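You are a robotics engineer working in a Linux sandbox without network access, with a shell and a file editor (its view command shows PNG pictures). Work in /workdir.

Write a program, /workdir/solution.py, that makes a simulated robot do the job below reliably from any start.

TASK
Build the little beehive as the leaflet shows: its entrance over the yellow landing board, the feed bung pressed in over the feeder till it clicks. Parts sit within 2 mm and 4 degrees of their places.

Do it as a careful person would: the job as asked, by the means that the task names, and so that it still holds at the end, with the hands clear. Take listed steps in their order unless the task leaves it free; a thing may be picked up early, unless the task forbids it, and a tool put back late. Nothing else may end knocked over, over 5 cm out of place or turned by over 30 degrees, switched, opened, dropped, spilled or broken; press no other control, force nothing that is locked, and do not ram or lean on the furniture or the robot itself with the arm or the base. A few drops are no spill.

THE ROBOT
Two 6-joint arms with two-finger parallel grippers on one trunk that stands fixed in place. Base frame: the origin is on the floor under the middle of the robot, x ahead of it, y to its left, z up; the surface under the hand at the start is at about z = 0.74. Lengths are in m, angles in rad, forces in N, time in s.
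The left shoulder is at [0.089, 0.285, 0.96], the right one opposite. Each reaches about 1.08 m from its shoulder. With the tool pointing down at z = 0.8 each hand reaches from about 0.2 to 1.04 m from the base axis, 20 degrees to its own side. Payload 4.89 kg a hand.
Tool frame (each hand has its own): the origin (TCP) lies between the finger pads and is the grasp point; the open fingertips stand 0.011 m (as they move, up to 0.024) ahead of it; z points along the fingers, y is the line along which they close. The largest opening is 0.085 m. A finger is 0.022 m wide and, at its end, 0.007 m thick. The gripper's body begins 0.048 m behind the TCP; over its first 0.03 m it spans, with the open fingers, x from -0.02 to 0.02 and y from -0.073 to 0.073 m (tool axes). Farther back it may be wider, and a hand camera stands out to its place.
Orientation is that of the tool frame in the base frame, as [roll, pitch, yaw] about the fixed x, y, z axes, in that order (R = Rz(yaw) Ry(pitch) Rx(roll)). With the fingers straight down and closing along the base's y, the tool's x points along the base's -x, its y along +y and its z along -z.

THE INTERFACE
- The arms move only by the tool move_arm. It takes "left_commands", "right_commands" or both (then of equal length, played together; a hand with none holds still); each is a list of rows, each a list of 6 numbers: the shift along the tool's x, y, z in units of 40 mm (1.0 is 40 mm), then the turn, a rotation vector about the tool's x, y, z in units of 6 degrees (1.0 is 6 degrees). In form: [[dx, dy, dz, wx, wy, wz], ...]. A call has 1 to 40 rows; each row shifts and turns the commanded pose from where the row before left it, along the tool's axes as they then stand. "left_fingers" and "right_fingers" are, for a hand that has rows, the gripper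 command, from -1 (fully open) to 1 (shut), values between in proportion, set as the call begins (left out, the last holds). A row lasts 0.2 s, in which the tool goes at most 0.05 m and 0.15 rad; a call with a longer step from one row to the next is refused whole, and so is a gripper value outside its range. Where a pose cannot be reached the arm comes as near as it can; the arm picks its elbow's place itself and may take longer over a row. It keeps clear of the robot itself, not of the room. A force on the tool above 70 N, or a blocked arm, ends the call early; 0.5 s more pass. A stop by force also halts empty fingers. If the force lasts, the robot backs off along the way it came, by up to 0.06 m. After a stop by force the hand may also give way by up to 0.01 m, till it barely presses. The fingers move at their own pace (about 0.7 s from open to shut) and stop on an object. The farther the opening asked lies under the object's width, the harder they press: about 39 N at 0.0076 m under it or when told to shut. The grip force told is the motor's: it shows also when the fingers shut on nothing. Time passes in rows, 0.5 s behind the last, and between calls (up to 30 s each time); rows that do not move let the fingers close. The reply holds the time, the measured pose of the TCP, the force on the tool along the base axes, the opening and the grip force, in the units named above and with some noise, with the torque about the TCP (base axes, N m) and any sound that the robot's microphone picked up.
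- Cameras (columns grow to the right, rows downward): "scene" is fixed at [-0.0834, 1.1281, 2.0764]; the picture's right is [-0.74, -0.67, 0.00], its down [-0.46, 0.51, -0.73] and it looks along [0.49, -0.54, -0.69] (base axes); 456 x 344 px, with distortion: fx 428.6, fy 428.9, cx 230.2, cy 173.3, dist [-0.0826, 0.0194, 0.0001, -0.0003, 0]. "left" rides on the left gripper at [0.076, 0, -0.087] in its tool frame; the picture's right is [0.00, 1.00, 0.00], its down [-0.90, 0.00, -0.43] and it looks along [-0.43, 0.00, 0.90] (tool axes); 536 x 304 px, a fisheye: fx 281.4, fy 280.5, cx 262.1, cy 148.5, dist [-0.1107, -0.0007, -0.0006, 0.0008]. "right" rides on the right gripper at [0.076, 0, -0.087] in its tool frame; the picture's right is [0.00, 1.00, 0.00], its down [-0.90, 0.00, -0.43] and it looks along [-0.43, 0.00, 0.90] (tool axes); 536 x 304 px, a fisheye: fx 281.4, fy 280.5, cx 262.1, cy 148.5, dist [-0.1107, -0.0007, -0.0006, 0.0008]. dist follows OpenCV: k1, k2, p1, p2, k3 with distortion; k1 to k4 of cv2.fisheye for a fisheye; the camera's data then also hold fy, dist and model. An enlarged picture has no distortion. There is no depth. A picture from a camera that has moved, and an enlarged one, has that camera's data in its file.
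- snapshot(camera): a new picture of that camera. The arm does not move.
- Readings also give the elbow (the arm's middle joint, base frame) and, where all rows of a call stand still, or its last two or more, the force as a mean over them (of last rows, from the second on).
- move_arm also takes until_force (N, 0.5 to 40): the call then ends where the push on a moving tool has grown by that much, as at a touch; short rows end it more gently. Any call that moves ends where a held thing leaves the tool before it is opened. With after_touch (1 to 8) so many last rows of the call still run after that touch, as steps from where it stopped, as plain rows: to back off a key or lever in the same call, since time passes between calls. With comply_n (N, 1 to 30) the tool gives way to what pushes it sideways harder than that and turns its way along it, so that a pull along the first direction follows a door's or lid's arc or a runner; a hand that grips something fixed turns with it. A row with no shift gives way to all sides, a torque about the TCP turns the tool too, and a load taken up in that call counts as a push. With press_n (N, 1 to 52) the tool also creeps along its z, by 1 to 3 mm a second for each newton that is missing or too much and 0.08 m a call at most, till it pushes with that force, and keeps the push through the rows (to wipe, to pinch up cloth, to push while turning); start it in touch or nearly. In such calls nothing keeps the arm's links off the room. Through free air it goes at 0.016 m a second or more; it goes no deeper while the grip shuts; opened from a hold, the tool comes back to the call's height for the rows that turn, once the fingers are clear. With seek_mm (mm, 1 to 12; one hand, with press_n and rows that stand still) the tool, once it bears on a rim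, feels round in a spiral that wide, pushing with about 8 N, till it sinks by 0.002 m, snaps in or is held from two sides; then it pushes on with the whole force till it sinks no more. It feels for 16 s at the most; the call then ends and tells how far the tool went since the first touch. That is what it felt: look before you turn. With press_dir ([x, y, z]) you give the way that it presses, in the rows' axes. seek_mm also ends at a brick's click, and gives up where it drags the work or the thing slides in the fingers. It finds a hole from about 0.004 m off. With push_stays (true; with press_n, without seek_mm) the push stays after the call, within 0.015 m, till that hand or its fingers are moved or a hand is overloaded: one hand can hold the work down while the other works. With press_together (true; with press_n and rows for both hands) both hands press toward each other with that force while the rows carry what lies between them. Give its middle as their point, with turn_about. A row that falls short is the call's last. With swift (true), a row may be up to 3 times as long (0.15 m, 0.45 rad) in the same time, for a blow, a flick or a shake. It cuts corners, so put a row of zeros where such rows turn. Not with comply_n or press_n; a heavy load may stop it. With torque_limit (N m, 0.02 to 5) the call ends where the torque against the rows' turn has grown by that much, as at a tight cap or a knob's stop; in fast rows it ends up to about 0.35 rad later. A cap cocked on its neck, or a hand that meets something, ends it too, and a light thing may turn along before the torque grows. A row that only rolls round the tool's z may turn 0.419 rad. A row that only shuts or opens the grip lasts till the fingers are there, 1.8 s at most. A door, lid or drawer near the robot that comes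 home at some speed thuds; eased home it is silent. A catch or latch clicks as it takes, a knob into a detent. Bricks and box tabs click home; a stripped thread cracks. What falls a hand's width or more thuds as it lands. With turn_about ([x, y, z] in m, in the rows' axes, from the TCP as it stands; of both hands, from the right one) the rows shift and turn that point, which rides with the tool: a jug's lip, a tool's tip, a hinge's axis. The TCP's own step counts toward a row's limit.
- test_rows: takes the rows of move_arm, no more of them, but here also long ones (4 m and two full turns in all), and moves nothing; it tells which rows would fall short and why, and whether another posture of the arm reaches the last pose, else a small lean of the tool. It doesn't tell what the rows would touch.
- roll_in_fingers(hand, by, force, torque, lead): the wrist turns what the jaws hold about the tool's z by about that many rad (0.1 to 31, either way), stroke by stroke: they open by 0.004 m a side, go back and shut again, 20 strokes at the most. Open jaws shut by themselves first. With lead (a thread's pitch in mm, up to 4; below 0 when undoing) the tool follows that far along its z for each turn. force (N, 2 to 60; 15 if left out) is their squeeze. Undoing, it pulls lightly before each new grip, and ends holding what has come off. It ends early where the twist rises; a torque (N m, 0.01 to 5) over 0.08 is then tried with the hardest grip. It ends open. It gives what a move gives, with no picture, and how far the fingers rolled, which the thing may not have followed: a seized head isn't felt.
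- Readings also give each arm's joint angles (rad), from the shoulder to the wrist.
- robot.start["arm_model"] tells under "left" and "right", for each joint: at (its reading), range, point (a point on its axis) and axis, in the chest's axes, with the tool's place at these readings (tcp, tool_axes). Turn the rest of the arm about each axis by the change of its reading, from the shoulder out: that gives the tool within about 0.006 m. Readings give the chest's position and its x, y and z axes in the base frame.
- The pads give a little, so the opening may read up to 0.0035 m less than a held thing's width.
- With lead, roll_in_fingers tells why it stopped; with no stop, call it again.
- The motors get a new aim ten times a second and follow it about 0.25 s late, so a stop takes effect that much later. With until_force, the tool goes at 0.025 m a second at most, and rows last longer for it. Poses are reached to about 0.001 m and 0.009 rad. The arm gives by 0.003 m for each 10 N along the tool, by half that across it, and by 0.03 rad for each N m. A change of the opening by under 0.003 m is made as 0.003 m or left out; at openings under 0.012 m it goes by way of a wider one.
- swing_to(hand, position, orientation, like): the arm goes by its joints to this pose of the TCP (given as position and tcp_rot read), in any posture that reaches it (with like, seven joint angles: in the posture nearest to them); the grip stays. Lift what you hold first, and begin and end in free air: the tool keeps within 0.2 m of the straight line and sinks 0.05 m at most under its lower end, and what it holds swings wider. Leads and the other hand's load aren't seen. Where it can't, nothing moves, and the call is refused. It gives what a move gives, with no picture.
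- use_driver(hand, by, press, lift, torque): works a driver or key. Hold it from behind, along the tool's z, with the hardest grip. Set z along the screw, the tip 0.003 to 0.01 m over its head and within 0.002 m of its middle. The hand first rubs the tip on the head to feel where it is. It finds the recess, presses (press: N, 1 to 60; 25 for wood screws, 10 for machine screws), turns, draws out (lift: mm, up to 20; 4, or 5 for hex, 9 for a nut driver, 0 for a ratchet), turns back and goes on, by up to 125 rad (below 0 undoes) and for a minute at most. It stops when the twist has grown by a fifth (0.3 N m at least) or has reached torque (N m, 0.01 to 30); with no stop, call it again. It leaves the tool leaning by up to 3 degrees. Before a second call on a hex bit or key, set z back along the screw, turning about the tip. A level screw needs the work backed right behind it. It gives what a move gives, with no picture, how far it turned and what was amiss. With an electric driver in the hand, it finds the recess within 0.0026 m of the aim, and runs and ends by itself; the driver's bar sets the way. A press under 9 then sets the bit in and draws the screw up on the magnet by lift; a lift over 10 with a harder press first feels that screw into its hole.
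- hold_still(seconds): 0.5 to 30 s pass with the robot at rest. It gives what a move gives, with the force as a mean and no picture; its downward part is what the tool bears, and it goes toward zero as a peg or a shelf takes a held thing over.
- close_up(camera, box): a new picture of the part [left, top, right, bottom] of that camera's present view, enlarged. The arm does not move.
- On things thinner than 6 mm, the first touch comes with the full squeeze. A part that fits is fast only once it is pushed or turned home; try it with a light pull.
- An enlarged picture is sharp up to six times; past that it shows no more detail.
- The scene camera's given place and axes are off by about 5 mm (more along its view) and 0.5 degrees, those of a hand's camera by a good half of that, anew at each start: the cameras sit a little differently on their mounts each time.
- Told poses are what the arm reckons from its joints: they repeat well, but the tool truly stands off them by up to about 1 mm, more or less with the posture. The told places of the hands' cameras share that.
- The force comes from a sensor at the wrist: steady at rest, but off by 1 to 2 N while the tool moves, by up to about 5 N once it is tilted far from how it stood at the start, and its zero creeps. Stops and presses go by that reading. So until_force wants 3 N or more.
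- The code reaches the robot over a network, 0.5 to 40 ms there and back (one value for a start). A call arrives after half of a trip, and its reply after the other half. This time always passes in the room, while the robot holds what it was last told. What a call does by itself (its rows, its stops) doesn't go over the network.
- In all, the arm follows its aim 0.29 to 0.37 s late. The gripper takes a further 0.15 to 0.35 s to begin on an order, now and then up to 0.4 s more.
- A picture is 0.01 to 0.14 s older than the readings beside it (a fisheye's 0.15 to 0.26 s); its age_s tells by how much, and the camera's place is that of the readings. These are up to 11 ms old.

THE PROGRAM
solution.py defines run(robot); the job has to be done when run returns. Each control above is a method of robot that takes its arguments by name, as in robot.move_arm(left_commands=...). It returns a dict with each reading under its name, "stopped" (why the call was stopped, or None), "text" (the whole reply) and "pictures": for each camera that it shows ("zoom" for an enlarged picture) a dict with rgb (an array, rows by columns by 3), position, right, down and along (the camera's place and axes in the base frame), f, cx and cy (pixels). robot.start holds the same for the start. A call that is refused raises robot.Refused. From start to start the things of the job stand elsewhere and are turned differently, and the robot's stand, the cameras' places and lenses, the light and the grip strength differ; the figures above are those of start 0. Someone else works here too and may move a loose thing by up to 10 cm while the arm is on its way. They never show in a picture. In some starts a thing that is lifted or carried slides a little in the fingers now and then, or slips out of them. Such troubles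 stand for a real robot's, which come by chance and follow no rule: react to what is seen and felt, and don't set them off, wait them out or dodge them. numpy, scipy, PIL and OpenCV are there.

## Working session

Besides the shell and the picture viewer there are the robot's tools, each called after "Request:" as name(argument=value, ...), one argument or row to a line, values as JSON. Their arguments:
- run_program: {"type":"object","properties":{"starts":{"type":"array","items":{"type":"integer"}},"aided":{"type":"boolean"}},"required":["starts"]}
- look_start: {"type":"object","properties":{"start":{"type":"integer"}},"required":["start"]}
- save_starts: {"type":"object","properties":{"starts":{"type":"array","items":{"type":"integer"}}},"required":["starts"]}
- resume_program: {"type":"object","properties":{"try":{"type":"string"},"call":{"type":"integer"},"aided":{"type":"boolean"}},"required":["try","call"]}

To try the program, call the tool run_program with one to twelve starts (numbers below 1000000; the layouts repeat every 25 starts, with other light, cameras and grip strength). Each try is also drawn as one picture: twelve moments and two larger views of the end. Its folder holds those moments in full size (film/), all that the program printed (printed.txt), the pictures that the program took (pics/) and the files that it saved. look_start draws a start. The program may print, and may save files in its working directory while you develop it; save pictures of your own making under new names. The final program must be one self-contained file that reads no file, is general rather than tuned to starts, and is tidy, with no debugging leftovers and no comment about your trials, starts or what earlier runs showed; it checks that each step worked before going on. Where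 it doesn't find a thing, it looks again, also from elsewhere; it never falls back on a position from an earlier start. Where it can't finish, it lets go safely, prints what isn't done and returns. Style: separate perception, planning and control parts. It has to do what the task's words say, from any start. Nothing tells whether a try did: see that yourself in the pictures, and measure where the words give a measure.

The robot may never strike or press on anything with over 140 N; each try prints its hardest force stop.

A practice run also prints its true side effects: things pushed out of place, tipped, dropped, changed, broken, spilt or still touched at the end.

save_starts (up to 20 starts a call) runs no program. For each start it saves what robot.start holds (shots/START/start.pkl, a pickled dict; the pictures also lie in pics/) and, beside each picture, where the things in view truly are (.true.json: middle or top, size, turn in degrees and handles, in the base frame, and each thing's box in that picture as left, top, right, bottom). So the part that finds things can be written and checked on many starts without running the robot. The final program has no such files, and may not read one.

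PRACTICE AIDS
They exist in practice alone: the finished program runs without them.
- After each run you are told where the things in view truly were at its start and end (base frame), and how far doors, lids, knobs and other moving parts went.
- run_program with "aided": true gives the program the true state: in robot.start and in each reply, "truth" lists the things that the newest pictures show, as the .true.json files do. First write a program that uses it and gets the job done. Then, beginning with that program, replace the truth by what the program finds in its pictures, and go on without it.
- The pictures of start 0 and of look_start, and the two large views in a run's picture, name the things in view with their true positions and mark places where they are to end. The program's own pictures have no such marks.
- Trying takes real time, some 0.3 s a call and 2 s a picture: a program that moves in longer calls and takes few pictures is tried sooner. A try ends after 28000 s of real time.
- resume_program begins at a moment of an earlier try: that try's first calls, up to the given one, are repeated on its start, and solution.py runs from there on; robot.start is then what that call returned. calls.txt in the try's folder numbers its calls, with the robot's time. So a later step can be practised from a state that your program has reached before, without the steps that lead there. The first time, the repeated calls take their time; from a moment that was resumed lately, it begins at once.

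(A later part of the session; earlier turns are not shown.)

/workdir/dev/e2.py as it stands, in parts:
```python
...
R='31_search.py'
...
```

Request:
run_program(
  starts=[61,69,79,80,81,82,83,84,85,86],
  aided=true,
)

```text
start 61: the program ran to its end; ended at 795 s after 443 calls; force stops 0; side effects: none; picture: runs/030_start61/film.png
truly, at the start (base frame, m): hive floor middle [0.963, 0.088, 0.75], turned -169.0 degrees; mesh screen middle [0.779, 0.111, 0.749], turned 115.0 degrees; hive body middle [0.907, 0.288, 0.795], turned -4.0 degrees; entrance slide middle [0.797, 0.462, 0.745], turned 165.0 degrees; division board middle [0.698, 0.214, 0.796], turned -98.0 degrees; wax frame middle [0.718, 0.351, 0.788], turned -98.0 degrees; wax frame middle [0.711, 0.306, 0.788], turned -98.0 degrees; wax frame middle [0.705, 0.26, 0.788], turned -98.0 degrees; fondant feeder middle [0.651, 0.062, 0.788], turned -176.0 degrees; crown board middle [0.678, -0.181, 0.755], turned -85.0 degrees; cell plug middle [0.85, -0.299, 0.757], turned -54.0 degrees; hive roof middle [0.906, -0.152, 0.764], turned -7.0 degrees; feed bung middle [0.616, -0.37, 0.753], turned -83.0 degrees; frame rack middle [0.711, 0.302, 0.751], turned -98.0 degrees; bung block middle [0.695, -0.375, 0.752], turned -90.0 degrees
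truly, at the end (base frame, m): hive floor middle [0.699, 0.062, 0.75], turned 90.0 degrees; hive body middle [0.686, 0.062, 0.809], turned 91.0 degrees; wax frame middle [0.681, 0.0, 0.817], turned -89.0 degrees; fondant feeder middle [0.68, 0.126, 0.808], turned 91.0 degrees; crown board middle [0.68, 0.062, 0.875], turned 90.0 degrees; cell plug middle [0.68, 0.019, 0.87], turned -52.0 degrees; hive roof middle [0.68, 0.063, 0.892], turned 90.0 degrees; feed bung middle [0.68, 0.122, 0.875], turned -142.0 degrees; bung block middle [0.695, -0.375, 0.752], turned -90.0 degrees; frame rack middle [0.711, 0.302, 0.751], turned -98.0 degrees
The hive is built.

start 69: the program ran to its end; ended at 847 s after 473 calls; force stops 0; side effects: none; picture: runs/030_start69/film.png
truly, at the start (base frame, m): hive floor middle [0.907, -0.029, 0.75], turned 146.0 degrees; mesh screen middle [0.715, -0.122, 0.749], turned -98.0 degrees; hive body middle [1.105, 0.187, 0.795], turned 179.0 degrees; entrance slide middle [0.875, 0.398, 0.745], turned 180.0 degrees; division board middle [0.735, 0.132, 0.796], turned -90.0 degrees; wax frame middle [0.735, 0.27, 0.788], turned -90.0 degrees; wax frame middle [0.735, 0.224, 0.788], turned -90.0 degrees; wax frame middle [0.735, 0.178, 0.788], turned -90.0 degrees; fondant feeder middle [0.695, 0.01, 0.788], turned -161.0 degrees; crown board middle [0.723, -0.298, 0.755], turned 85.0 degrees; cell plug middle [0.701, -0.516, 0.757], turned 45.0 degrees; hive roof middle [0.937, -0.297, 0.764], turned 9.0 degrees; feed bung middle [0.723, -0.566, 0.753], turned 2.0 degrees; frame rack middle [0.735, 0.22, 0.751], turned -90.0 degrees; bung block middle [0.745, -0.475, 0.752], turned -90.0 degrees
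truly, at the end (base frame, m): hive floor middle [0.761, -0.02, 0.75], turned 0.0 degrees; mesh screen middle [0.734, 0.0, 0.763], turned -180.0 degrees; hive body middle [0.761, -0.006, 0.809], turned 1.0 degrees; entrance slide middle [0.711, -0.081, 0.791], turned 0.0 degrees; division board middle [0.797, 0.0, 0.808], turned 0.0 degrees; wax frame middle [0.699, -0.002, 0.817], turned -179.0 degrees; wax frame middle [0.736, -0.001, 0.817], turned -179.0 degrees; wax frame middle [0.772, -0.001, 0.817], turned -179.0 degrees; fondant feeder middle [0.827, 0.0, 0.808], turned -180.0 degrees; crown board middle [0.761, -0.001, 0.875], turned 0.0 degrees; cell plug middle [0.717, -0.001, 0.87], turned 45.0 degrees; hive roof middle [0.761, -0.001, 0.892], turned 0.0 degrees; feed bung middle [0.821, -0.001, 0.875], turned 2.0 degrees; bung block middle [0.745, -0.475, 0.752], turned -90.0 degrees; frame rack middle [0.735, 0.22, 0.751], turned -90.0 degrees
Trying again, as the floor slipped out of the fingers
The hive is built.

start 79: the program ran to its end; ended at 795 s after 437 calls; force stops 0; side effects: none; picture: runs/030_start79/film.png
truly, at the start (base frame, m): hive floor middle [0.888, 0.104, 0.75], turned 109.0 degrees; mesh screen middle [0.657, 0.024, 0.749], turned -169.0 degrees; hive body middle [0.874, 0.337, 0.795], turned 5.0 degrees; entrance slide middle [0.702, 0.533, 0.755], turned 142.0 degrees; division board middle [0.695, 0.325, 0.796], turned -89.0 degrees; wax frame middle [0.693, 0.463, 0.788], turned -89.0 degrees; wax frame middle [0.694, 0.417, 0.788], turned -89.0 degrees; wax frame middle [0.694, 0.371, 0.788], turned -89.0 degrees; fondant feeder middle [0.688, 0.125, 0.788], turned -65.0 degrees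; crown board middle [0.703, -0.15, 0.755], turned -88.0 degrees; cell plug middle [0.593, -0.178, 0.757], turned 129.0 degrees; hive roof middle [0.877, -0.147, 0.764], turned -92.0 degrees; feed bung middle [0.808, -0.315, 0.753], turned -146.0 degrees; frame rack middle [0.694, 0.413, 0.751], turned -89.0 degrees; bung block middle [0.695, -0.325, 0.752], turned -90.0 degrees
truly, at the end (base frame, m): hive floor middle [0.699, 0.1, 0.75], turned 90.0 degrees; hive body middle [0.686, 0.1, 0.809], turned 90.0 degrees; wax frame middle [0.681, 0.038, 0.817], turned -90.0 degrees; crown board middle [0.681, 0.1, 0.875], turned 90.0 degrees; cell plug middle [0.68, 0.056, 0.87], turned 130.0 degrees; hive roof middle [0.682, 0.1, 0.892], turned -90.0 degrees; feed bung middle [0.68, 0.16, 0.875], turned -145.0 degrees; bung block middle [0.695, -0.325, 0.752], turned -90.0 degrees; frame rack middle [0.694, 0.413, 0.751], turned -89.0 degrees
The hive is built.

start 80: the program ran to its end; ended at 821 s after 454 calls; force stops 0; side effects: none; picture: runs/030_start80/film.png
truly, at the start (base frame, m): hive floor middle [0.858, -0.071, 0.75], turned 117.0 degrees; mesh screen middle [0.67, -0.135, 0.749], turned -95.0 degrees; hive body middle [0.914, 0.177, 0.795], turned -160.0 degrees; entrance slide middle [0.975, 0.337, 0.745], turned -137.0 degrees; division board middle [0.722, 0.194, 0.796], turned -87.0 degrees; wax frame middle [0.714, 0.331, 0.788], turned -87.0 degrees; wax frame middle [0.717, 0.285, 0.788], turned -87.0 degrees; wax frame middle [0.719, 0.239, 0.788], turned -87.0 degrees; fondant feeder middle [0.666, 0.098, 0.788], turned 52.0 degrees; crown board middle [0.69, -0.315, 0.755], turned -90.0 degrees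; cell plug middle [0.715, -0.579, 0.757], turned 120.0 degrees; hive roof middle [0.897, -0.351, 0.764], turned -67.0 degrees; feed bung middle [0.61, -0.447, 0.753], turned -160.0 degrees; bung block middle [0.695, -0.475, 0.752], turned -90.0 degrees; frame rack middle [0.717, 0.281, 0.751], turned -87.0 degrees
truly, at the end (base frame, m): hive floor middle [0.699, 0.039, 0.75], turned 90.0 degrees; mesh screen middle [0.681, 0.012, 0.763], turned -90.0 degrees; hive body middle [0.685, 0.039, 0.809], turned 91.0 degrees; division board middle [0.68, 0.076, 0.808], turned -90.0 degrees; wax frame middle [0.68, -0.023, 0.817], turned -89.0 degrees; wax frame middle [0.681, 0.013, 0.817], turned -89.0 degrees; wax frame middle [0.68, 0.049, 0.817], turned -89.0 degrees; fondant feeder middle [0.679, 0.104, 0.808], turned -89.0 degrees; crown board middle [0.68, 0.039, 0.875], turned 91.0 degrees; cell plug middle [0.681, -0.005, 0.87], turned 120.0 degrees; hive roof middle [0.681, 0.039, 0.892], turned -89.0 degrees; feed bung middle [0.679, 0.099, 0.875], turned -159.0 degrees; bung block middle [0.695, -0.475, 0.752], turned -90.0 degrees; frame rack middle [0.717, 0.281, 0.751], turned -87.0 degrees
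Trying again, as the fingers met something on their way to the floor
Trying again, as the floor has moved
The hive is built.

start 81: the program ran to its end; ended at 890 s after 492 calls; force stops 0; side effects: none; picture: runs/030_start81/film.png
truly, at the start (base frame, m): hive floor middle [1.017, 0.03, 0.75], turned 7.0 degrees; mesh screen middle [0.748, -0.051, 0.749], turned -26.0 degrees; hive body middle [0.919, 0.257, 0.795], turned -106.0 degrees; entrance slide middle [0.773, 0.468, 0.745], turned 96.0 degrees; division board middle [0.735, 0.182, 0.796], turned -90.0 degrees; wax frame middle [0.735, 0.32, 0.788], turned -90.0 degrees; wax frame middle [0.735, 0.274, 0.788], turned -90.0 degrees; wax frame middle [0.735, 0.228, 0.788], turned -90.0 degrees; fondant feeder middle [0.73, 0.076, 0.788], turned 160.0 degrees; crown board middle [0.74, -0.241, 0.755], turned -98.0 degrees; cell plug middle [0.759, -0.49, 0.757], turned 112.0 degrees; hive roof middle [0.951, -0.296, 0.764], turned 81.0 degrees; feed bung middle [0.927, -0.132, 0.753], turned -88.0 degrees; frame rack middle [0.735, 0.27, 0.751], turned -90.0 degrees; bung block middle [0.745, -0.425, 0.752], turned -90.0 degrees
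truly, at the end (base frame, m): hive floor middle [0.78, -0.019, 0.75], turned 0.0 degrees; mesh screen middle [0.754, -0.001, 0.763], turned -180.0 degrees; hive body middle [0.781, -0.005, 0.809], turned 0.0 degrees; entrance slide middle [0.73, -0.079, 0.791], turned 0.0 degrees; division board middle [0.818, 0.0, 0.808], turned 180.0 degrees; wax frame middle [0.718, 0.0, 0.817], turned -180.0 degrees; wax frame middle [0.755, -0.001, 0.817], turned 180.0 degrees; wax frame middle [0.791, -0.001, 0.817], turned -180.0 degrees; fondant feeder middle [0.846, 0.001, 0.808], turned -1.0 degrees; crown board middle [0.78, 0.001, 0.875], turned 0.0 degrees; cell plug middle [0.736, 0.001, 0.87], turned 113.0 degrees; hive roof middle [0.781, 0.001, 0.892], turned 0.0 degrees; feed bung middle [0.84, 0.001, 0.875], turned -88.0 degrees; bung block middle [0.745, -0.425, 0.752], turned -90.0 degrees; frame rack middle [0.735, 0.27, 0.751], turned -90.0 degrees
Trying again, as the entrance slide needs another grip
The hive is built.

start 82: the program ran to its end; ended at 741 s after 414 calls; force stops 0; side effects: none; picture: runs/030_start82/film.png
truly, at the start (base frame, m): hive floor middle [0.861, -0.013, 0.75], turned -124.0 degrees; mesh screen middle [0.674, -0.09, 0.749], turned -111.0 degrees; hive body middle [0.995, 0.221, 0.795], turned -174.0 degrees; entrance slide middle [0.783, 0.457, 0.745], turned -84.0 degrees; division board middle [0.825, 0.201, 0.796], turned -51.0 degrees; wax frame middle [0.739, 0.308, 0.788], turned -51.0 degrees; wax frame middle [0.768, 0.272, 0.788], turned -51.0 degrees; wax frame middle [0.796, 0.236, 0.788], turned -51.0 degrees; fondant feeder middle [0.639, 0.06, 0.788], turned -37.0 degrees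; crown board middle [0.695, -0.282, 0.755], turned -94.0 degrees; cell plug middle [0.864, -0.44, 0.757], turned -177.0 degrees; hive roof middle [0.865, -0.27, 0.764], turned -90.0 degrees; feed bung middle [0.789, -0.463, 0.753], turned 24.0 degrees; bung block middle [0.695, -0.425, 0.752], turned -90.0 degrees; frame rack middle [0.77, 0.269, 0.751], turned -51.0 degrees
truly, at the end (base frame, m): hive floor middle [0.73, -0.004, 0.75], turned -150.0 degrees; mesh screen middle [0.761, -0.007, 0.763], turned -150.0 degrees; hive body middle [0.736, -0.016, 0.809], turned -150.0 degrees; entrance slide middle [0.742, 0.073, 0.791], turned -150.0 degrees; division board middle [0.707, -0.039, 0.808], turned 30.0 degrees; wax frame middle [0.792, 0.011, 0.817], turned 30.0 degrees; wax frame middle [0.762, -0.008, 0.817], turned 30.0 degrees; wax frame middle [0.73, -0.026, 0.817], turned 30.0 degrees; fondant feeder middle [0.683, -0.054, 0.808], turned 30.0 degrees; crown board middle [0.738, -0.02, 0.875], turned -150.0 degrees; cell plug middle [0.776, 0.002, 0.87], turned -176.0 degrees; hive roof middle [0.738, -0.021, 0.892], turned -150.0 degrees; feed bung middle [0.686, -0.05, 0.875], turned 24.0 degrees; bung block middle [0.695, -0.425, 0.752], turned -90.0 degrees; frame rack middle [0.77, 0.269, 0.751], turned -51.0 degrees
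The hive is built.

start 83: the program ran to its end; ended at 848 s after 477 calls; force stops 0; side effects: none; picture: runs/030_start83/film.png
truly, at the start (base frame, m): hive floor middle [0.884, 0.019, 0.75], turned 2.0 degrees; mesh screen middle [0.71, -0.074, 0.749], turned 6.0 degrees; hive body middle [0.96, 0.283, 0.795], turned -95.0 degrees; entrance slide middle [0.693, 0.442, 0.745], turned 57.0 degrees; division board middle [0.739, 0.164, 0.796], turned -89.0 degrees; wax frame middle [0.738, 0.302, 0.788], turned -89.0 degrees; wax frame middle [0.738, 0.256, 0.788], turned -89.0 degrees; wax frame middle [0.739, 0.21, 0.788], turned -89.0 degrees; fondant feeder middle [0.703, 0.029, 0.788], turned -12.0 degrees; crown board middle [0.72, -0.264, 0.755], turned -89.0 degrees; cell plug middle [0.94, -0.471, 0.757], turned 85.0 degrees; hive roof middle [0.924, -0.295, 0.764], turned -97.0 degrees; feed bung middle [0.713, -0.5, 0.753], turned 46.0 degrees; frame rack middle [0.738, 0.252, 0.751], turned -89.0 degrees; bung block middle [0.745, -0.425, 0.752], turned -90.0 degrees
truly, at the end (base frame, m): hive floor middle [0.76, -0.019, 0.75], turned 0.0 degrees; mesh screen middle [0.733, 0.0, 0.763], turned 0.0 degrees; hive body middle [0.76, -0.005, 0.809], turned 0.0 degrees; entrance slide middle [0.71, -0.079, 0.791], turned -1.0 degrees; division board middle [0.797, 0.0, 0.808], turned 0.0 degrees; wax frame middle [0.698, 0.001, 0.817], turned 0.0 degrees; wax frame middle [0.734, 0.001, 0.817], turned 0.0 degrees; wax frame middle [0.771, 0.0, 0.817], turned 0.0 degrees; fondant feeder middle [0.826, -0.001, 0.808], turned -179.0 degrees; crown board middle [0.761, 0.001, 0.875], turned 0.0 degrees; cell plug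 middle [0.716, 0.001, 0.87], turned 84.0 degrees; hive roof middle [0.76, 0.0, 0.892], turned 180.0 degrees; feed bung middle [0.821, 0.0, 0.875], turned 45.0 degrees; bung block middle [0.745, -0.425, 0.752], turned -90.0 degrees; frame rack middle [0.738, 0.252, 0.751], turned -89.0 degrees
The hive is built.

start 84: the program ran to its end; ended at 838 s after 465 calls; force stops 0; side effects: none; picture: runs/030_start84/film.png
truly, at the start (base frame, m): hive floor middle [0.908, 0.074, 0.75], turned 15.0 degrees; mesh screen middle [0.689, -0.038, 0.749], turned 72.0 degrees; hive body middle [0.948, 0.325, 0.795], turned 141.0 degrees; entrance slide middle [0.757, 0.537, 0.745], turned -123.0 degrees; division board middle [0.689, 0.244, 0.796], turned -112.0 degrees; wax frame middle [0.741, 0.372, 0.788], turned -112.0 degrees; wax frame middle [0.724, 0.329, 0.788], turned -112.0 degrees; wax frame middle [0.706, 0.287, 0.788], turned -112.0 degrees; fondant feeder middle [0.658, 0.096, 0.788], turned 23.0 degrees; crown board middle [0.673, -0.226, 0.755], turned -85.0 degrees; cell plug middle [0.808, -0.429, 0.757], turned 60.0 degrees; hive roof middle [0.896, -0.227, 0.764], turned 86.0 degrees; feed bung middle [0.709, -0.462, 0.753], turned -94.0 degrees; frame rack middle [0.722, 0.326, 0.751], turned -112.0 degrees; bung block middle [0.695, -0.375, 0.752], turned -90.0 degrees
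truly, at the end (base frame, m): hive floor middle [0.723, 0.001, 0.75], turned 0.0 degrees; mesh screen middle [0.696, 0.02, 0.763], turned 0.0 degrees; hive body middle [0.723, 0.014, 0.809], turned 0.0 degrees; entrance slide middle [0.674, -0.06, 0.791], turned 0.0 degrees; division board middle [0.76, 0.019, 0.808], turned -180.0 degrees; wax frame middle [0.661, 0.019, 0.817], turned -180.0 degrees; wax frame middle [0.697, 0.02, 0.817], turned -180.0 degrees; wax frame middle [0.734, 0.019, 0.817], turned -180.0 degrees; fondant feeder middle [0.789, 0.019, 0.808], turned 0.0 degrees; crown board middle [0.723, 0.02, 0.875], turned 0.0 degrees; cell plug middle [0.68, 0.019, 0.87], turned 61.0 degrees; hive roof middle [0.723, 0.02, 0.892], turned 1.0 degrees; feed bung middle [0.783, 0.02, 0.875], turned -94.0 degrees; bung block middle [0.695, -0.375, 0.752], turned -90.0 degrees; frame rack middle [0.722, 0.325, 0.751], turned -112.0 degrees
Trying again, as the roof slipped out of the fingers
The hive is built.

start 85: the program ran to its end; ended at 854 s after 473 calls; force stops 0; side effects: none; picture: runs/030_start85/film.png
truly, at the start (base frame, m): hive floor middle [0.964, 0.115, 0.75], turned -24.0 degrees; mesh screen middle [0.777, 0.013, 0.749], turned -97.0 degrees; hive body middle [0.976, 0.396, 0.795], turned 113.0 degrees; entrance slide middle [0.774, 0.578, 0.745], turned -111.0 degrees; division board middle [0.76, 0.254, 0.796], turned -83.0 degrees; wax frame middle [0.744, 0.391, 0.788], turned -83.0 degrees; wax frame middle [0.749, 0.345, 0.788], turned -83.0 degrees; wax frame middle [0.755, 0.3, 0.788], turned -83.0 degrees; fondant feeder middle [0.689, 0.147, 0.788], turned 46.0 degrees; crown board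 middle [0.754, -0.155, 0.755], turned -91.0 degrees; cell plug middle [0.784, -0.396, 0.757], turned 107.0 degrees; hive roof middle [0.924, -0.156, 0.764], turned -87.0 degrees; feed bung middle [0.841, -0.318, 0.753], turned -114.0 degrees; frame rack middle [0.75, 0.341, 0.751], turned -83.0 degrees; bung block middle [0.745, -0.325, 0.752], turned -90.0 degrees
truly, at the end (base frame, m): hive floor middle [0.739, 0.059, 0.75], turned 90.0 degrees; mesh screen middle [0.72, 0.032, 0.763], turned -90.0 degrees; hive body middle [0.726, 0.059, 0.809], turned 90.0 degrees; division board middle [0.721, 0.096, 0.808], turned -90.0 degrees; wax frame middle [0.722, -0.002, 0.817], turned -90.0 degrees; wax frame middle [0.721, 0.033, 0.817], turned -90.0 degrees; wax frame middle [0.72, 0.069, 0.817], turned -90.0 degrees; fondant feeder middle [0.722, 0.124, 0.808], turned -90.0 degrees; crown board middle [0.722, 0.06, 0.875], turned 90.0 degrees; cell plug middle [0.722, 0.016, 0.87], turned 107.0 degrees; hive roof middle [0.722, 0.061, 0.892], turned -90.0 degrees; feed bung middle [0.722, 0.12, 0.875], turned -83.0 degrees; bung block middle [0.745, -0.325, 0.752], turned -90.0 degrees; frame rack middle [0.75, 0.341, 0.751], turned -83.0 degrees
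Trying again, as the fingers missed the feed bung
Trying again, as the feed bung has moved
The hive is built.

start 86: the program ran to its end; ended at 896 s after 504 calls; force stops 0; side effects: none; picture: runs/030_start86/film.png
truly, at the start (base frame, m): hive floor middle [0.963, 0.088, 0.75], turned -169.0 degrees; mesh screen middle [0.779, 0.111, 0.749], turned 115.0 degrees; hive body middle [0.907, 0.288, 0.795], turned -4.0 degrees; entrance slide middle [0.797, 0.462, 0.745], turned 165.0 degrees; division board middle [0.698, 0.214, 0.796], turned -98.0 degrees; wax frame middle [0.718, 0.351, 0.788], turned -98.0 degrees; wax frame middle [0.711, 0.306, 0.788], turned -98.0 degrees; wax frame middle [0.705, 0.26, 0.788], turned -98.0 degrees; fondant feeder middle [0.651, 0.062, 0.788], turned -176.0 degrees; crown board middle [0.678, -0.181, 0.755], turned -85.0 degrees; cell plug middle [0.85, -0.299, 0.757], turned -54.0 degrees; hive roof middle [0.906, -0.152, 0.764], turned -7.0 degrees; feed bung middle [0.616, -0.37, 0.753], turned -83.0 degrees; frame rack middle [0.711, 0.302, 0.751], turned -98.0 degrees; bung block middle [0.695, -0.375, 0.752], turned -90.0 degrees
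truly, at the end (base frame, m): hive floor middle [0.7, 0.06, 0.75], turned 90.0 degrees; hive body middle [0.687, 0.06, 0.809], turned 90.0 degrees; wax frame middle [0.682, -0.002, 0.817], turned -90.0 degrees; fondant feeder middle [0.681, 0.126, 0.808], turned -91.0 degrees; crown board middle [0.681, 0.061, 0.875], turned 89.0 degrees; cell plug middle [0.681, 0.016, 0.87], turned -54.0 degrees; hive roof middle [0.681, 0.061, 0.892], turned 89.0 degrees; feed bung middle [0.682, 0.121, 0.875], turned -22.0 degrees; bung block middle [0.695, -0.375, 0.752], turned -90.0 degrees; frame rack middle [0.711, 0.302, 0.751], turned -98.0 degrees
Trying again, as the fingers missed the floor
Trying again, as the floor has moved
Trying again, as the roof slipped out of the fingers
The hive is built.
```

```bash
cd /workdir/dev; cat dims.py | head -60; ls ../runs/030_start69 | grep -v '^f[0-9]'; cat ../src/21_parts.py
```

```text
from load import *
def views_of(run,name):
    return [getview(run,os.path.basename(f)[:-4])[0] for f in sorted(glob.glob(f'/workdir/runs/{run}/{name}_*.pkl'))]
def dims(shape,groups,spread=0.8*MM):
    keys={}; rows=[]
    for T,vs in groups:
        for v in vs:
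            e=EdgeProfiles(v,shape,T,3*MM)
            tg,w,s=e.pull(np.zeros(len(e.points)),spread)
            for _ in range(3): tg,w,s=e.pull(tg,spread*0.7)
            J=[((v.project(apply(T,e.points+d))-e.pixels)*e.normals).sum(1)/0.01 for d in np.eye(3)*1e-5]
            for i,(p,t) in enumerate(zip(e.points,e.tangents)):
                r={}
                circ=[c for c in [c for c,_ in shape.cylinders]+shape.holes if abs(np.hypot(*(p[:2]-c[:2]))-c[2])<1e-6 and c[3]-1e-6<p[2]<c[4]+1e-6]
                if circ:
                    c=circ[0]; o=(p[:2]-c[:2])/c[2]; n=round(c[2]/MM,1)
                    r={('r',n):J[0][i]*o[0]+J[1][i]*o[1],('cx',n):J[0][i],('cy',n):J[1][i]}
                    if abs(t[2])<0.5: r[('z',round(p[2]/MM,1))]=J[2][i]
                else:
                    for a in range(3):
                        if abs(t[a])<0.5: r[('xyz'[a],round(p[a]/MM,1))]=J[a][i]
                for k in r: keys.setdefault(k,len(keys))
                rows.append((r,tg[i],w[i]**2/e.scale**2*1e6))
    A=np.zeros((len(rows),len(keys))); b=np.array([r[1] for r in rows]); w=np.array([r[2] for r in rows])
    for i,r in enumerate(rows):
        for k,v in r[0].items(): A[i,keys[k]]=v
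    N=(A.T*w)@A+np.eye(len(keys))*0.3; x=np.linalg.solve(N,(A.T*w)@b); sd=np.sqrt(np.diag(np.linalg.inv(N)))
    for ax in ('x','y','z','r','cx','cy'):
        l=[f"{k[1]:g}{x[i]:+.1f}{'?' if sd[i]>0.35 else ''}" for k,i in sorted(keys.items()) if k[0]==ax and sd[i]<0.9]
        if l: print('  ',ax,' '.join(l))
PARTS=dict(hive_floor=(FLOOR,19,0),hive_body=(BODY,5.5,0),mesh_screen=(MESH,0,0),division_board=(DIVISION,0,8),fondant_feeder=(FEEDER,0,0),wax_frame=(FRAME,0,8),crown_board=(CROWN,0,0),feed_bung=(BUNG,0,0),cell_plug=(PLUG,0,0),hive_roof=(ROOF,0,0),entrance_slide=(SLIDE,0,0))
def truth_pose(t):
    sh,oy,z=PARTS[t['name'].replace(' ','_')]
    if sh is SLIDE:
        R=rot_z(t['yaw']*DEG)@rot_x(t['tilt']*DEG); return pose(np.array(t['centre'])-R@sh.centre,R)
    return flat_pose(*t['centre'][:2],t['yaw']*DEG,t['foot_top_z'][0])@pose([0,oy*MM,0])
if __name__=='__main__':
    ims=[]
    for n in sys.argv[1:] or PARTS:
        sh=PARTS[n][0]; G=[]
        for run in ('006_start21','005_start4'):
            vs=views_of(run,n); T0=truth_pose(vs[0].truth)
            T,s=fit_pose(sh,T0,vs,ANY_WAY if sh is SLIDE else STANDING); G.append((T,vs))
            print(n,round(s,2),((T-T0)[:3,3]/MM).round(1),(rot_vector(T[:3,:3]@T0[:3,:3].T)/DEG).round(1))
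        dims(sh,G)
        ims+=[overlay(v,[(sh,G[0][0])]) for v in G[0][1][1:4]]
    tile(ims,3)
calls.txt
film
film.png
log.txt
moves.txt
pics
printed.txt
solution.py
survey1.pkl
FLOOR = Shape([(-97, 97, -67, 67, 0, 14, "wood"), (-91.5, -7.5, -105, -67, 0, 14, "yellow"),
               (-70, 18, -22, 22, 13, 14, "black"), (-84, -77, -54, 54, 14, 20, "wood"),
               (25.5, 84, -54, 54, 14, 20, "wood")] + mirrored([(-77, 25.5, 29.2, 54, 14, 20, "wood")], 1))
MESH = Shape([(-50, 50, -28, 28, 0, 4, "steel"), (-44, 44, -22, 22, 3, 4, "grid"), (-19, 19, -3, 3, 4, 18, "steel")])
BODY = Shape(mirrored([(85, 97, -67, 67, 0, 110, "blue")], 0)
             + mirrored([(-85, 85, 61.5, 67, 95, 110, "blue"), (-85, 85, 55, 67, 16, 95, "blue"),
                         (-85, -71.5, 55, 61.5, 95, 110, "wood"), (-52.5, -35.5, 55, 61.5, 95, 110, "wood"),
                         (-16.5, 0.5, 55, 61.5, 95, 110, "wood"), (19.5, 85, 55, 61.5, 95, 110, "wood"),
                         (30.4, 34.2, 51, 55, 7, 104, "wood"), (41.8, 45.6, 51, 55, 7, 104, "wood")], 1)
             + [(-85, 85, 55, 67, 0, 16, "blue"), (-85, -67.5, -67, -55, 0, 16, "blue"),
                (-31.5, 85, -67, -55, 0, 16, "blue"),
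                (-83.6, -77.3, -74, -67, 0, 51, "wood"), (-21.7, -15.4, -74, -67, 0, 51, "wood"),
                (-83.6, -71.3, -78, -74, 0, 50, "wood"), (-27.7, -15.4, -78, -74, 0, 50, "wood")])
SLIDE = Shape([(-27, 27, -3, 3, 0, 74, "red"), (-8.7, 8.7, -20, -3, 56, 74, "red")]
              + [(x - 0.9, x + 0.9, -3, 3, 4, 16, "slot") for x in np.linspace(-15, 15, 7)], spacing=2)
DIVISION = Shape([(-3, 3, -54, 54, 0, 97, "wood"), (-3, 3, -34, 34, 62, 90, "zinc")]
                 + mirrored([(-3, 3, 3, 29, z - 2.1, z + 2.1, "black") for z in (68, 76, 84)], 1), spacing=1.5)
FEEDER = Shape(mirrored([(16, 19, -52, 52, 3, 96, "white")], 0) + mirrored([(-16, 16, 49, 52, 3, 96, "white")], 1)
               + [(-16, 16, -3, 3, 76, 96, "white"), (-17.5, 17.5, -50.5, 50.5, 0, 3, "white")])
FRAME = Shape([(-9, 9, -60.5, 60.5, 73, 81, "wood"), (-1, 1, -42, 42, 6, 73, "wax"), (-7.5, 7.5, -42, 42, 0, 6, "wood")]
              + mirrored([(-7.5, 7.5, 42, 48, 0, 73, "wood")], 1))
CROWN = Shape([(-97, 97, -67, 67, 4, 12, "wood"), (-84, 84, -54, 54, 0, 4, "wood"), (0, 12, -58, 58, 12, 30, "wood")]
              + mirrored([(88, 97, -58, 58, 12, 30, "wood")], 0) + mirrored([(-97, 97, 58, 67, 12, 30, "wood")], 1),
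              holes=[(-44, 0, 7.2, -1, 12), (60.2, 0, 14.3, -1, 12)])
BUNG = Shape(cylinders=[(0, 0, 14, 0, 11, "wood"), (0, 0, 17.8, 11, 27, "brown")], spacing=2)
PLUG = Shape(cylinders=[(0, 0, 4.6, 0, 8, "wax"), (0, 0, 6.8, 8, 19, "wood"), (0, 0, 10.8, 19, 35, "orange")],
             spacing=2)
ROOF = Shape([(-106, 106, -76, 76, 0, 30, "green"), (-60, 60, -7, 7, 30, 48, "wood")])
RACK = Shape([(-107, 107, -48, 48, 0, 8, "wood")]
             + [(x - 3, x + 3, -50, 50, 8, 22, "wood")
                for x in (-104, -89, -61.5, -38.5, -15.5, 7.5, 30.5, 53.5, 80, 96)])
BLOCK = Shape([(-24, 24, -50, 50, 0, 24, "wood")],
              cylinders=[(0, 22, 14.6, 23, 24.1, "black"), (0, -28, 7.5, 23, 24.1, "black")])
LEAFLET_FOOT = Shape([(0, 8, -212, 212, 0, 1, "white")])
LEAFLET = Shape([(25 * k, 200 - 25 * k, -212, 212, 0, 68 * (k + 1), "white") for k in range(4)])


WIDEST = 0.085


def fingertip_ahead(opening):
    """How far the fingertips stand ahead of the TCP; the fingers swing on links."""
    return np.sqrt(0.0575 ** 2 - (opening / 2 - 0.0055) ** 2) - 0.033


@functools.lru_cache(maxsize=None)
def _hand_shape(opening_mm, with_camera):
    half, tip = opening_mm / 2, fingertip_ahead(opening_mm * MM) / MM
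    knuckle = max(half + 32, 64)
    finger = [(-11, 11, half, half + 7.5, tip - 38, tip), (-8, 8, half + 7.5, half + 13.5, tip - 38, tip - 6),
              (-13, 13, half + 1, half + 22, tip - 45, tip - 33), (-14, 14, half, half + 32, tip - 58, tip - 38),
              (-20, 20, half * 0.6, knuckle, -78, tip - 54)]
    trunk = [(-20, 20, -38, 38, -78, -50), (-38, 38, -45, 45, -142, -72), (-45, 45, -45, 45, -190, -142),
             (-60, 60, -60, 60, -305, -190)]
    camera = [(58, 104, -22, 22, -122, -78), (30, 70, -12, 12, -135, -100)] if with_camera else []
    return Shape([box + ("hand",) for box in mirrored(finger, 1) + trunk + camera])


def hand_shape(opening, with_camera=True):
    """The gripper and the wrist in the tool's frame."""
    return _hand_shape(int(round(opening / MM)), with_camera)


OPEN_PADS = Shape(mirrored([(-10.8, 4, 42.9, 43.1, -22, 10.8, "hand"), (10.8, 11, 43.9, 49.4, -26.4, 8, "hand"),
                            (6.2, 11, 43.9, 49.4, -26.4, -26.2, "hand")], 1), spacing=1)
CAMERA_IN_TOOL = pose([0.076, 0, -0.087], rot_y(-25.5 * DEG) @ rot_z(90 * DEG))
```

```bash
cd /workdir/dev; cat > acc.py <<'E'
import sys,glob,pickle,numpy as np
def rz(a): return np.array([[np.cos(a),-np.sin(a),0],[np.sin(a),np.cos(a),0],[0,0,1]])
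rows={}
for run in sorted(sum([glob.glob(f'/workdir/runs/{p}_start*') for p in sys.argv[1:]],[])):
    last={}
    fs=sorted(glob.glob(run+'/f*.pkl'))
    recs=[pickle.load(open(f,'rb')) for f in fs[-45:]]
    got={}
    for r in recs:
        T=r['truth']
        b=[t for t in T if t['name']=='hive body']; f=[t for t in T if t['name']=='hive floor']
        if not b: continue
        b=b[0]; R=rz(np.radians(b['yaw'])); o=np.array(b['centre'])+R@[0,0.0055,0]; o[2]-=0.055
        if o[2]<0.75: continue
        fr=0
        for t in sorted(T,key=lambda t:(R.T@(np.array(t['centre'])-o))[0]):
            d=R.T@(np.array(t['centre'])-o)*1000
            if abs(d[0])<100 and abs(d[1])<100 and t['name']!='hive body':
                n=t['name']
                if n=='wax frame': n+=str(int(round((d[0]-10)/-36)))
                got[n]=np.r_[d,(t['yaw']-b['yaw']+90)%180-90,t.get('tilt') or 0]
    for n,v in got.items(): rows.setdefault(n,[]).append(v)
np.set_printoptions(precision=1,suppress=True,linewidth=200)
for n,v in rows.items():
    v=np.array(v); print(f'{n:16s} n{len(v)} med',np.median(v,0),'min',v.min(0),'max',v.max(0))
E
python3 acc.py 030 2>&1 | tail -20; python3 - <<'E'
import pickle,glob
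r=pickle.load(open(sorted(glob.glob('/workdir/runs/030_start69/f*.pkl'))[-1],'rb'))
for t in r['truth'][:3]: print(t)
E
```

```text
entrance slide   n10 med [-49.8 -79.5  37.    0.    0. ] min [-51.3 -79.6  37.   -1.    0. ] max [-49.  -78.7  37.    0.    1. ]
mesh screen      n10 med [-27.   0.   9.   0.   0.] min [-27.   -1.5   9.   -1.    0. ] max [-26.2   1.5   9.    0.    0. ]
hive floor       n10 med [ -0.1 -18.7  -4.    0.    0. ] min [ -1.  -19.5  -4.   -1.    0. ] max [  0.  -18.5  -4.    0.    0. ]
division board   n10 med [37.  -0.5 54.   0.   0. ] min [36.1 -1.1 54.  -1.   0. ] max [37.1 -0.1 54.   0.   0. ]
fondant feeder   n10 med [65.  -0.6 54.   0.   0. ] min [64.1 -1.5 54.  -1.   0. ] max [66.1  0.9 54.   1.   0. ]
wax frame0       n10 med [10.1 -0.5 63.   0.   0. ] min [10.  -1.5 63.  -1.   0. ] max [11.1  0.5 63.   0.   0. ]
wax frame1       n10 med [-26.   -0.1  63.    0.    0. ] min [-26.5  -1.5  63.    0.    0. ] max [-24.9   1.5  63.    0.    0. ]
wax frame2       n10 med [-62.   -0.5  63.    0.    0. ] min [-63.   -1.5  63.    0.    0. ] max [-61.    0.6  63.    0.    0. ]
crown board      n10 med [  0.1  -0.  121.    0.    0. ] min [ -1.   -1.5 121.   -1.    0. ] max [  1.    0.5 121.    0.    0. ]
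feed bung        n10 med [ 60.1  -0.5 121.   -2.5   0. ] min [ 59.   -1.5 121.  -88.    0. ] max [ 61.    0.5 121.   86.    0. ]
cell plug        n10 med [-43.9   0.4 116.   36.5   0. ] min [-45.   -1.5 116.  -67.    0. ] max [-42.9   1.2 116.   84.    0. ]
hive roof        n10 med [  0.1  -0.3 138.    0.    0. ] min [  0.   -1.5 138.   -1.    0. ] max [  2.    0.5 138.    1.    0. ]
{'name': 'hive floor', 'centre': [0.761, -0.02, 0.75], 'size': [0.194, 0.172, 0.02], 'yaw': 0.0, 'tilt': 0, 'foot_top_z': [0.74, 0.76]}
{'name': 'mesh screen', 'centre': [0.734, 0.0, 0.763], 'size': [0.1, 0.056, 0.018], 'yaw': -180.0, 'tilt': 0, 'foot_top_z': [0.754, 0.772]}
{'name': 'hive body', 'centre': [0.761, -0.006, 0.809], 'size': [0.194, 0.145, 0.11], 'yaw': 1.0, 'tilt': 0, 'foot_top_z': [0.754, 0.864]}
```

```bash
cd /workdir/dev; cat >> acc.py <<'E'
for n in ('hive roof','mesh screen','entrance slide','fondant feeder'):
    v=np.array(rows[n]); print(n,'mean',v.mean(0).round(2),'sd',v.std(0).round(2)); 
print(np.array(rows['hive roof'])[:,:2].round(1).T)
E
python3 acc.py 030 027 025 024 2>&1 | tail -22; grep -h "roof" ../runs/030_start8[0-3]/log.txt | cut -c1-150 | tail -30
```

```text
entrance slide   n33 med [-50.  -79.5  37.    0.    0. ] min [-51.3 -80.1  37.   -1.    0. ] max [-49.  -78.5  37.    0.    1. ]
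mesh screen      n33 med [-27.   0.   9.   0.   0.] min [-27.1  -1.5   9.   -1.    0. ] max [-25.5   1.5   9.    1.    0. ]
hive floor       n33 med [ -0.2 -19.4  -4.    0.    0. ] min [ -1.  -20.1  -4.   -1.    0. ] max [  0.1 -18.5  -4.    0.    0. ]
division board   n33 med [37.  -0.5 54.   0.   0. ] min [35.9 -1.5 54.  -1.   0. ] max [38.1  1.1 54.   1.   0. ]
fondant feeder   n32 med [65.9 -0.5 54.   0.   0. ] min [64.  -1.6 54.  -2.   0. ] max [66.1  1.5 54.   1.   0. ]
wax frame0       n31 med [10.  -0.5 63.   0.   0. ] min [ 8.9 -1.5 63.  -1.   0. ] max [11.1  1.3 63.   0.   0. ]
wax frame1       n31 med [-26.    0.1  63.    0.    0. ] min [-27.   -1.5  63.    0.    0. ] max [-24.9   1.5  63.    1.    0. ]
wax frame2       n31 med [-62.   -0.5  63.    0.    0. ] min [-63.1  -1.5  63.   -1.    0. ] max [-61.    1.6  63.    1.    0. ]
crown board      n31 med [  0.1  -0.2 121.    0.    0. ] min [ -1.   -1.5 121.   -1.    0. ] max [  1.    0.5 121.    1.    0. ]
feed bung        n31 med [ 60.1  -0.5 121.    5.    0. ] min [ 59.   -1.5 121.  -88.    0. ] max [ 61.    0.6 121.   87.    0. ]
cell plug        n31 med [-43.9   0.3 116.   29.    0. ] min [-45.   -1.5 116.  -67.    0. ] max [-39.1   1.5 142.   84.   71. ]
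hive roof        n30 med [  0.2  -0.2 138.    0.    0. ] min [ -1.   -1.5 138.   -1.    0. ] max [  2.    1.5 138.    1.    0. ]
hive roof mean [  0.4  -0.2 138.   -0.1   0. ] sd [0.7 0.8 0.  0.5 0. ]
mesh screen mean [-26.7  -0.    9.   -0.1   0. ] sd [0.5 0.8 0.  0.4 0. ]
entrance slide mean [-50.2 -79.4  37.   -0.2   0.3] sd [0.6 0.3 0.  0.4 0.5]
fondant feeder mean [65.4 -0.2 54.  -0.2  0. ] sd [0.7 0.8 0.  0.6 0. ]
[[-0.  -1.   1.   0.3  0.   0.   1.   1.  -0.   0.9  1.   1.   0.9  0.1  1.  -0.1  0.8 -1.   1.  -1.   1.1  0.1  0.   0.1  0.   0.8  0.   0.   2.   1. ]
 [-1.5  0.5 -0.5 -1.  -1.5  0.5  0.5  0.5  0.5  0.5  0.5  0.5 -0.5 -0.5  1.5 -1.4 -0.2 -0.5  0.5 -0.5  0.5 -0.5 -1.5 -1.5  0.5 -0.2 -0.5  0.5 -1.5  0.5]]
  locate roof q0.49 (needs 0.14) [ 0.896 -0.351  0.74 ]
STEP roof right tilt 0 cost 0.1 t=761.5
  #72 update roof q0.46 d[-0.  -0.2 -0.2] r[-0.  -0.  -0.3] | err[-0.7 -0.2 -0.3] yaw 0.1 tilt 0
  #73 grasped roof q0.41 d[0.1 1.  0. ] r[-0.3  0.1 -0. ] | err[0.4 0.8 0.3] yaw 0.1 tilt 0
  #74 held 0.57* 0.57 0.58 roof q0.57 d[ 0.   0.2 -0.1] r[-0.1  0.   0. ] | err[0.5 1.4 0.4] yaw -0.4 tilt 0
  #75 inspect roof q0.27 d[-1.3 -0.1 -0. ] r[-0.   0.   0.1] | err[-1.3  1.2 -0.2] yaw -0.3 tilt 0
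  locate roof q0.50 (needs 0.14) [ 0.951 -0.296  0.74 ]
STEP roof right tilt 15 cost 1.1 t=836.0
  #78 update roof q0.43 d[-0.3  0.  -0.2] r[-0.   0.   0.2] | err[ 0.  -0.2 -0.3] yaw -0.1 tilt 0
  #79 grasped roof q0.40 d[ 0.2 -0.6 -0. ] r[ 0.1 -0.1  0. ] | err[ 0.5 -0.6  0.2] yaw -0.2 tilt 0
  #80 held 0.45* 0.45 0.46 roof q0.45 d[-0.1 -0.1 -0.2] r[-0.1 -0.1  0. ] | err[-0.3 -1.1 -0.1] yaw 0.2 tilt 0
  #81 inspect roof q0.38 d[ 0.7  1.3 -0. ] r[-0.   0.   0.2] | err[ 0.1  1.  -0.2] yaw 0.4 tilt 0
  locate roof q0.51 (needs 0.14) [ 0.866 -0.271  0.74 ]
STEP roof right tilt 0 cost 0.2 t=687.0
  #65 update roof q0.46 d[-0.7  0.1 -0.1] r[-0.  -0.  -0.3] | err[ 0.1 -1.1 -0.3] yaw -0.3 tilt 0
  #66 grasped roof q0.39 d[-0.7 -1.6  0. ] r[ 0.1 -0.  -0.3] | err[ 0.3 -0.7  0.3] yaw 0.0 tilt 0
  #67 held 0.49* 0.49 0.50 roof q0.49 d[ 0.  -0.1 -0.1] r[-0. -0. -0.] | err[-1.4 -0.9 -0. ] yaw -0.1 tilt 0
  #68 inspect roof q0.31 d[ 0.9 -0.1 -0.1] r[ 0.  -0.   0.4] | err[-0.4  0.3 -0.1] yaw 0.5 tilt 0
  locate roof q0.53 (needs 0.14) [ 0.924 -0.296  0.74 ]
STEP roof right tilt 0 cost 0.5 t=793.6
  #77 update roof q0.47 d[-0.6  0.1 -0.1] r[-0. -0. -0.] | err[-0.3 -0.7 -0.3] yaw -0.3 tilt 0
  #78 grasped roof q0.34 d[-0.4 -0.2  0. ] r[ 0.2 -0.   0.2] | err[0.3 0.1 0.3] yaw -0.4 tilt 0
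  #79 held 0.53* 0.52 0.50 roof q0.53 d[ 0.1 -0.  -0.2] r[-0.  0.  0.] | err[0.3 0.2 0.6] yaw -0.7 tilt 0
  #80 inspect roof q0.36 d[-0.9 -0.  -0. ] r[-0.   0.   0.5] | err[-0.2  0.6 -0.3] yaw 0.2 tilt 0
```

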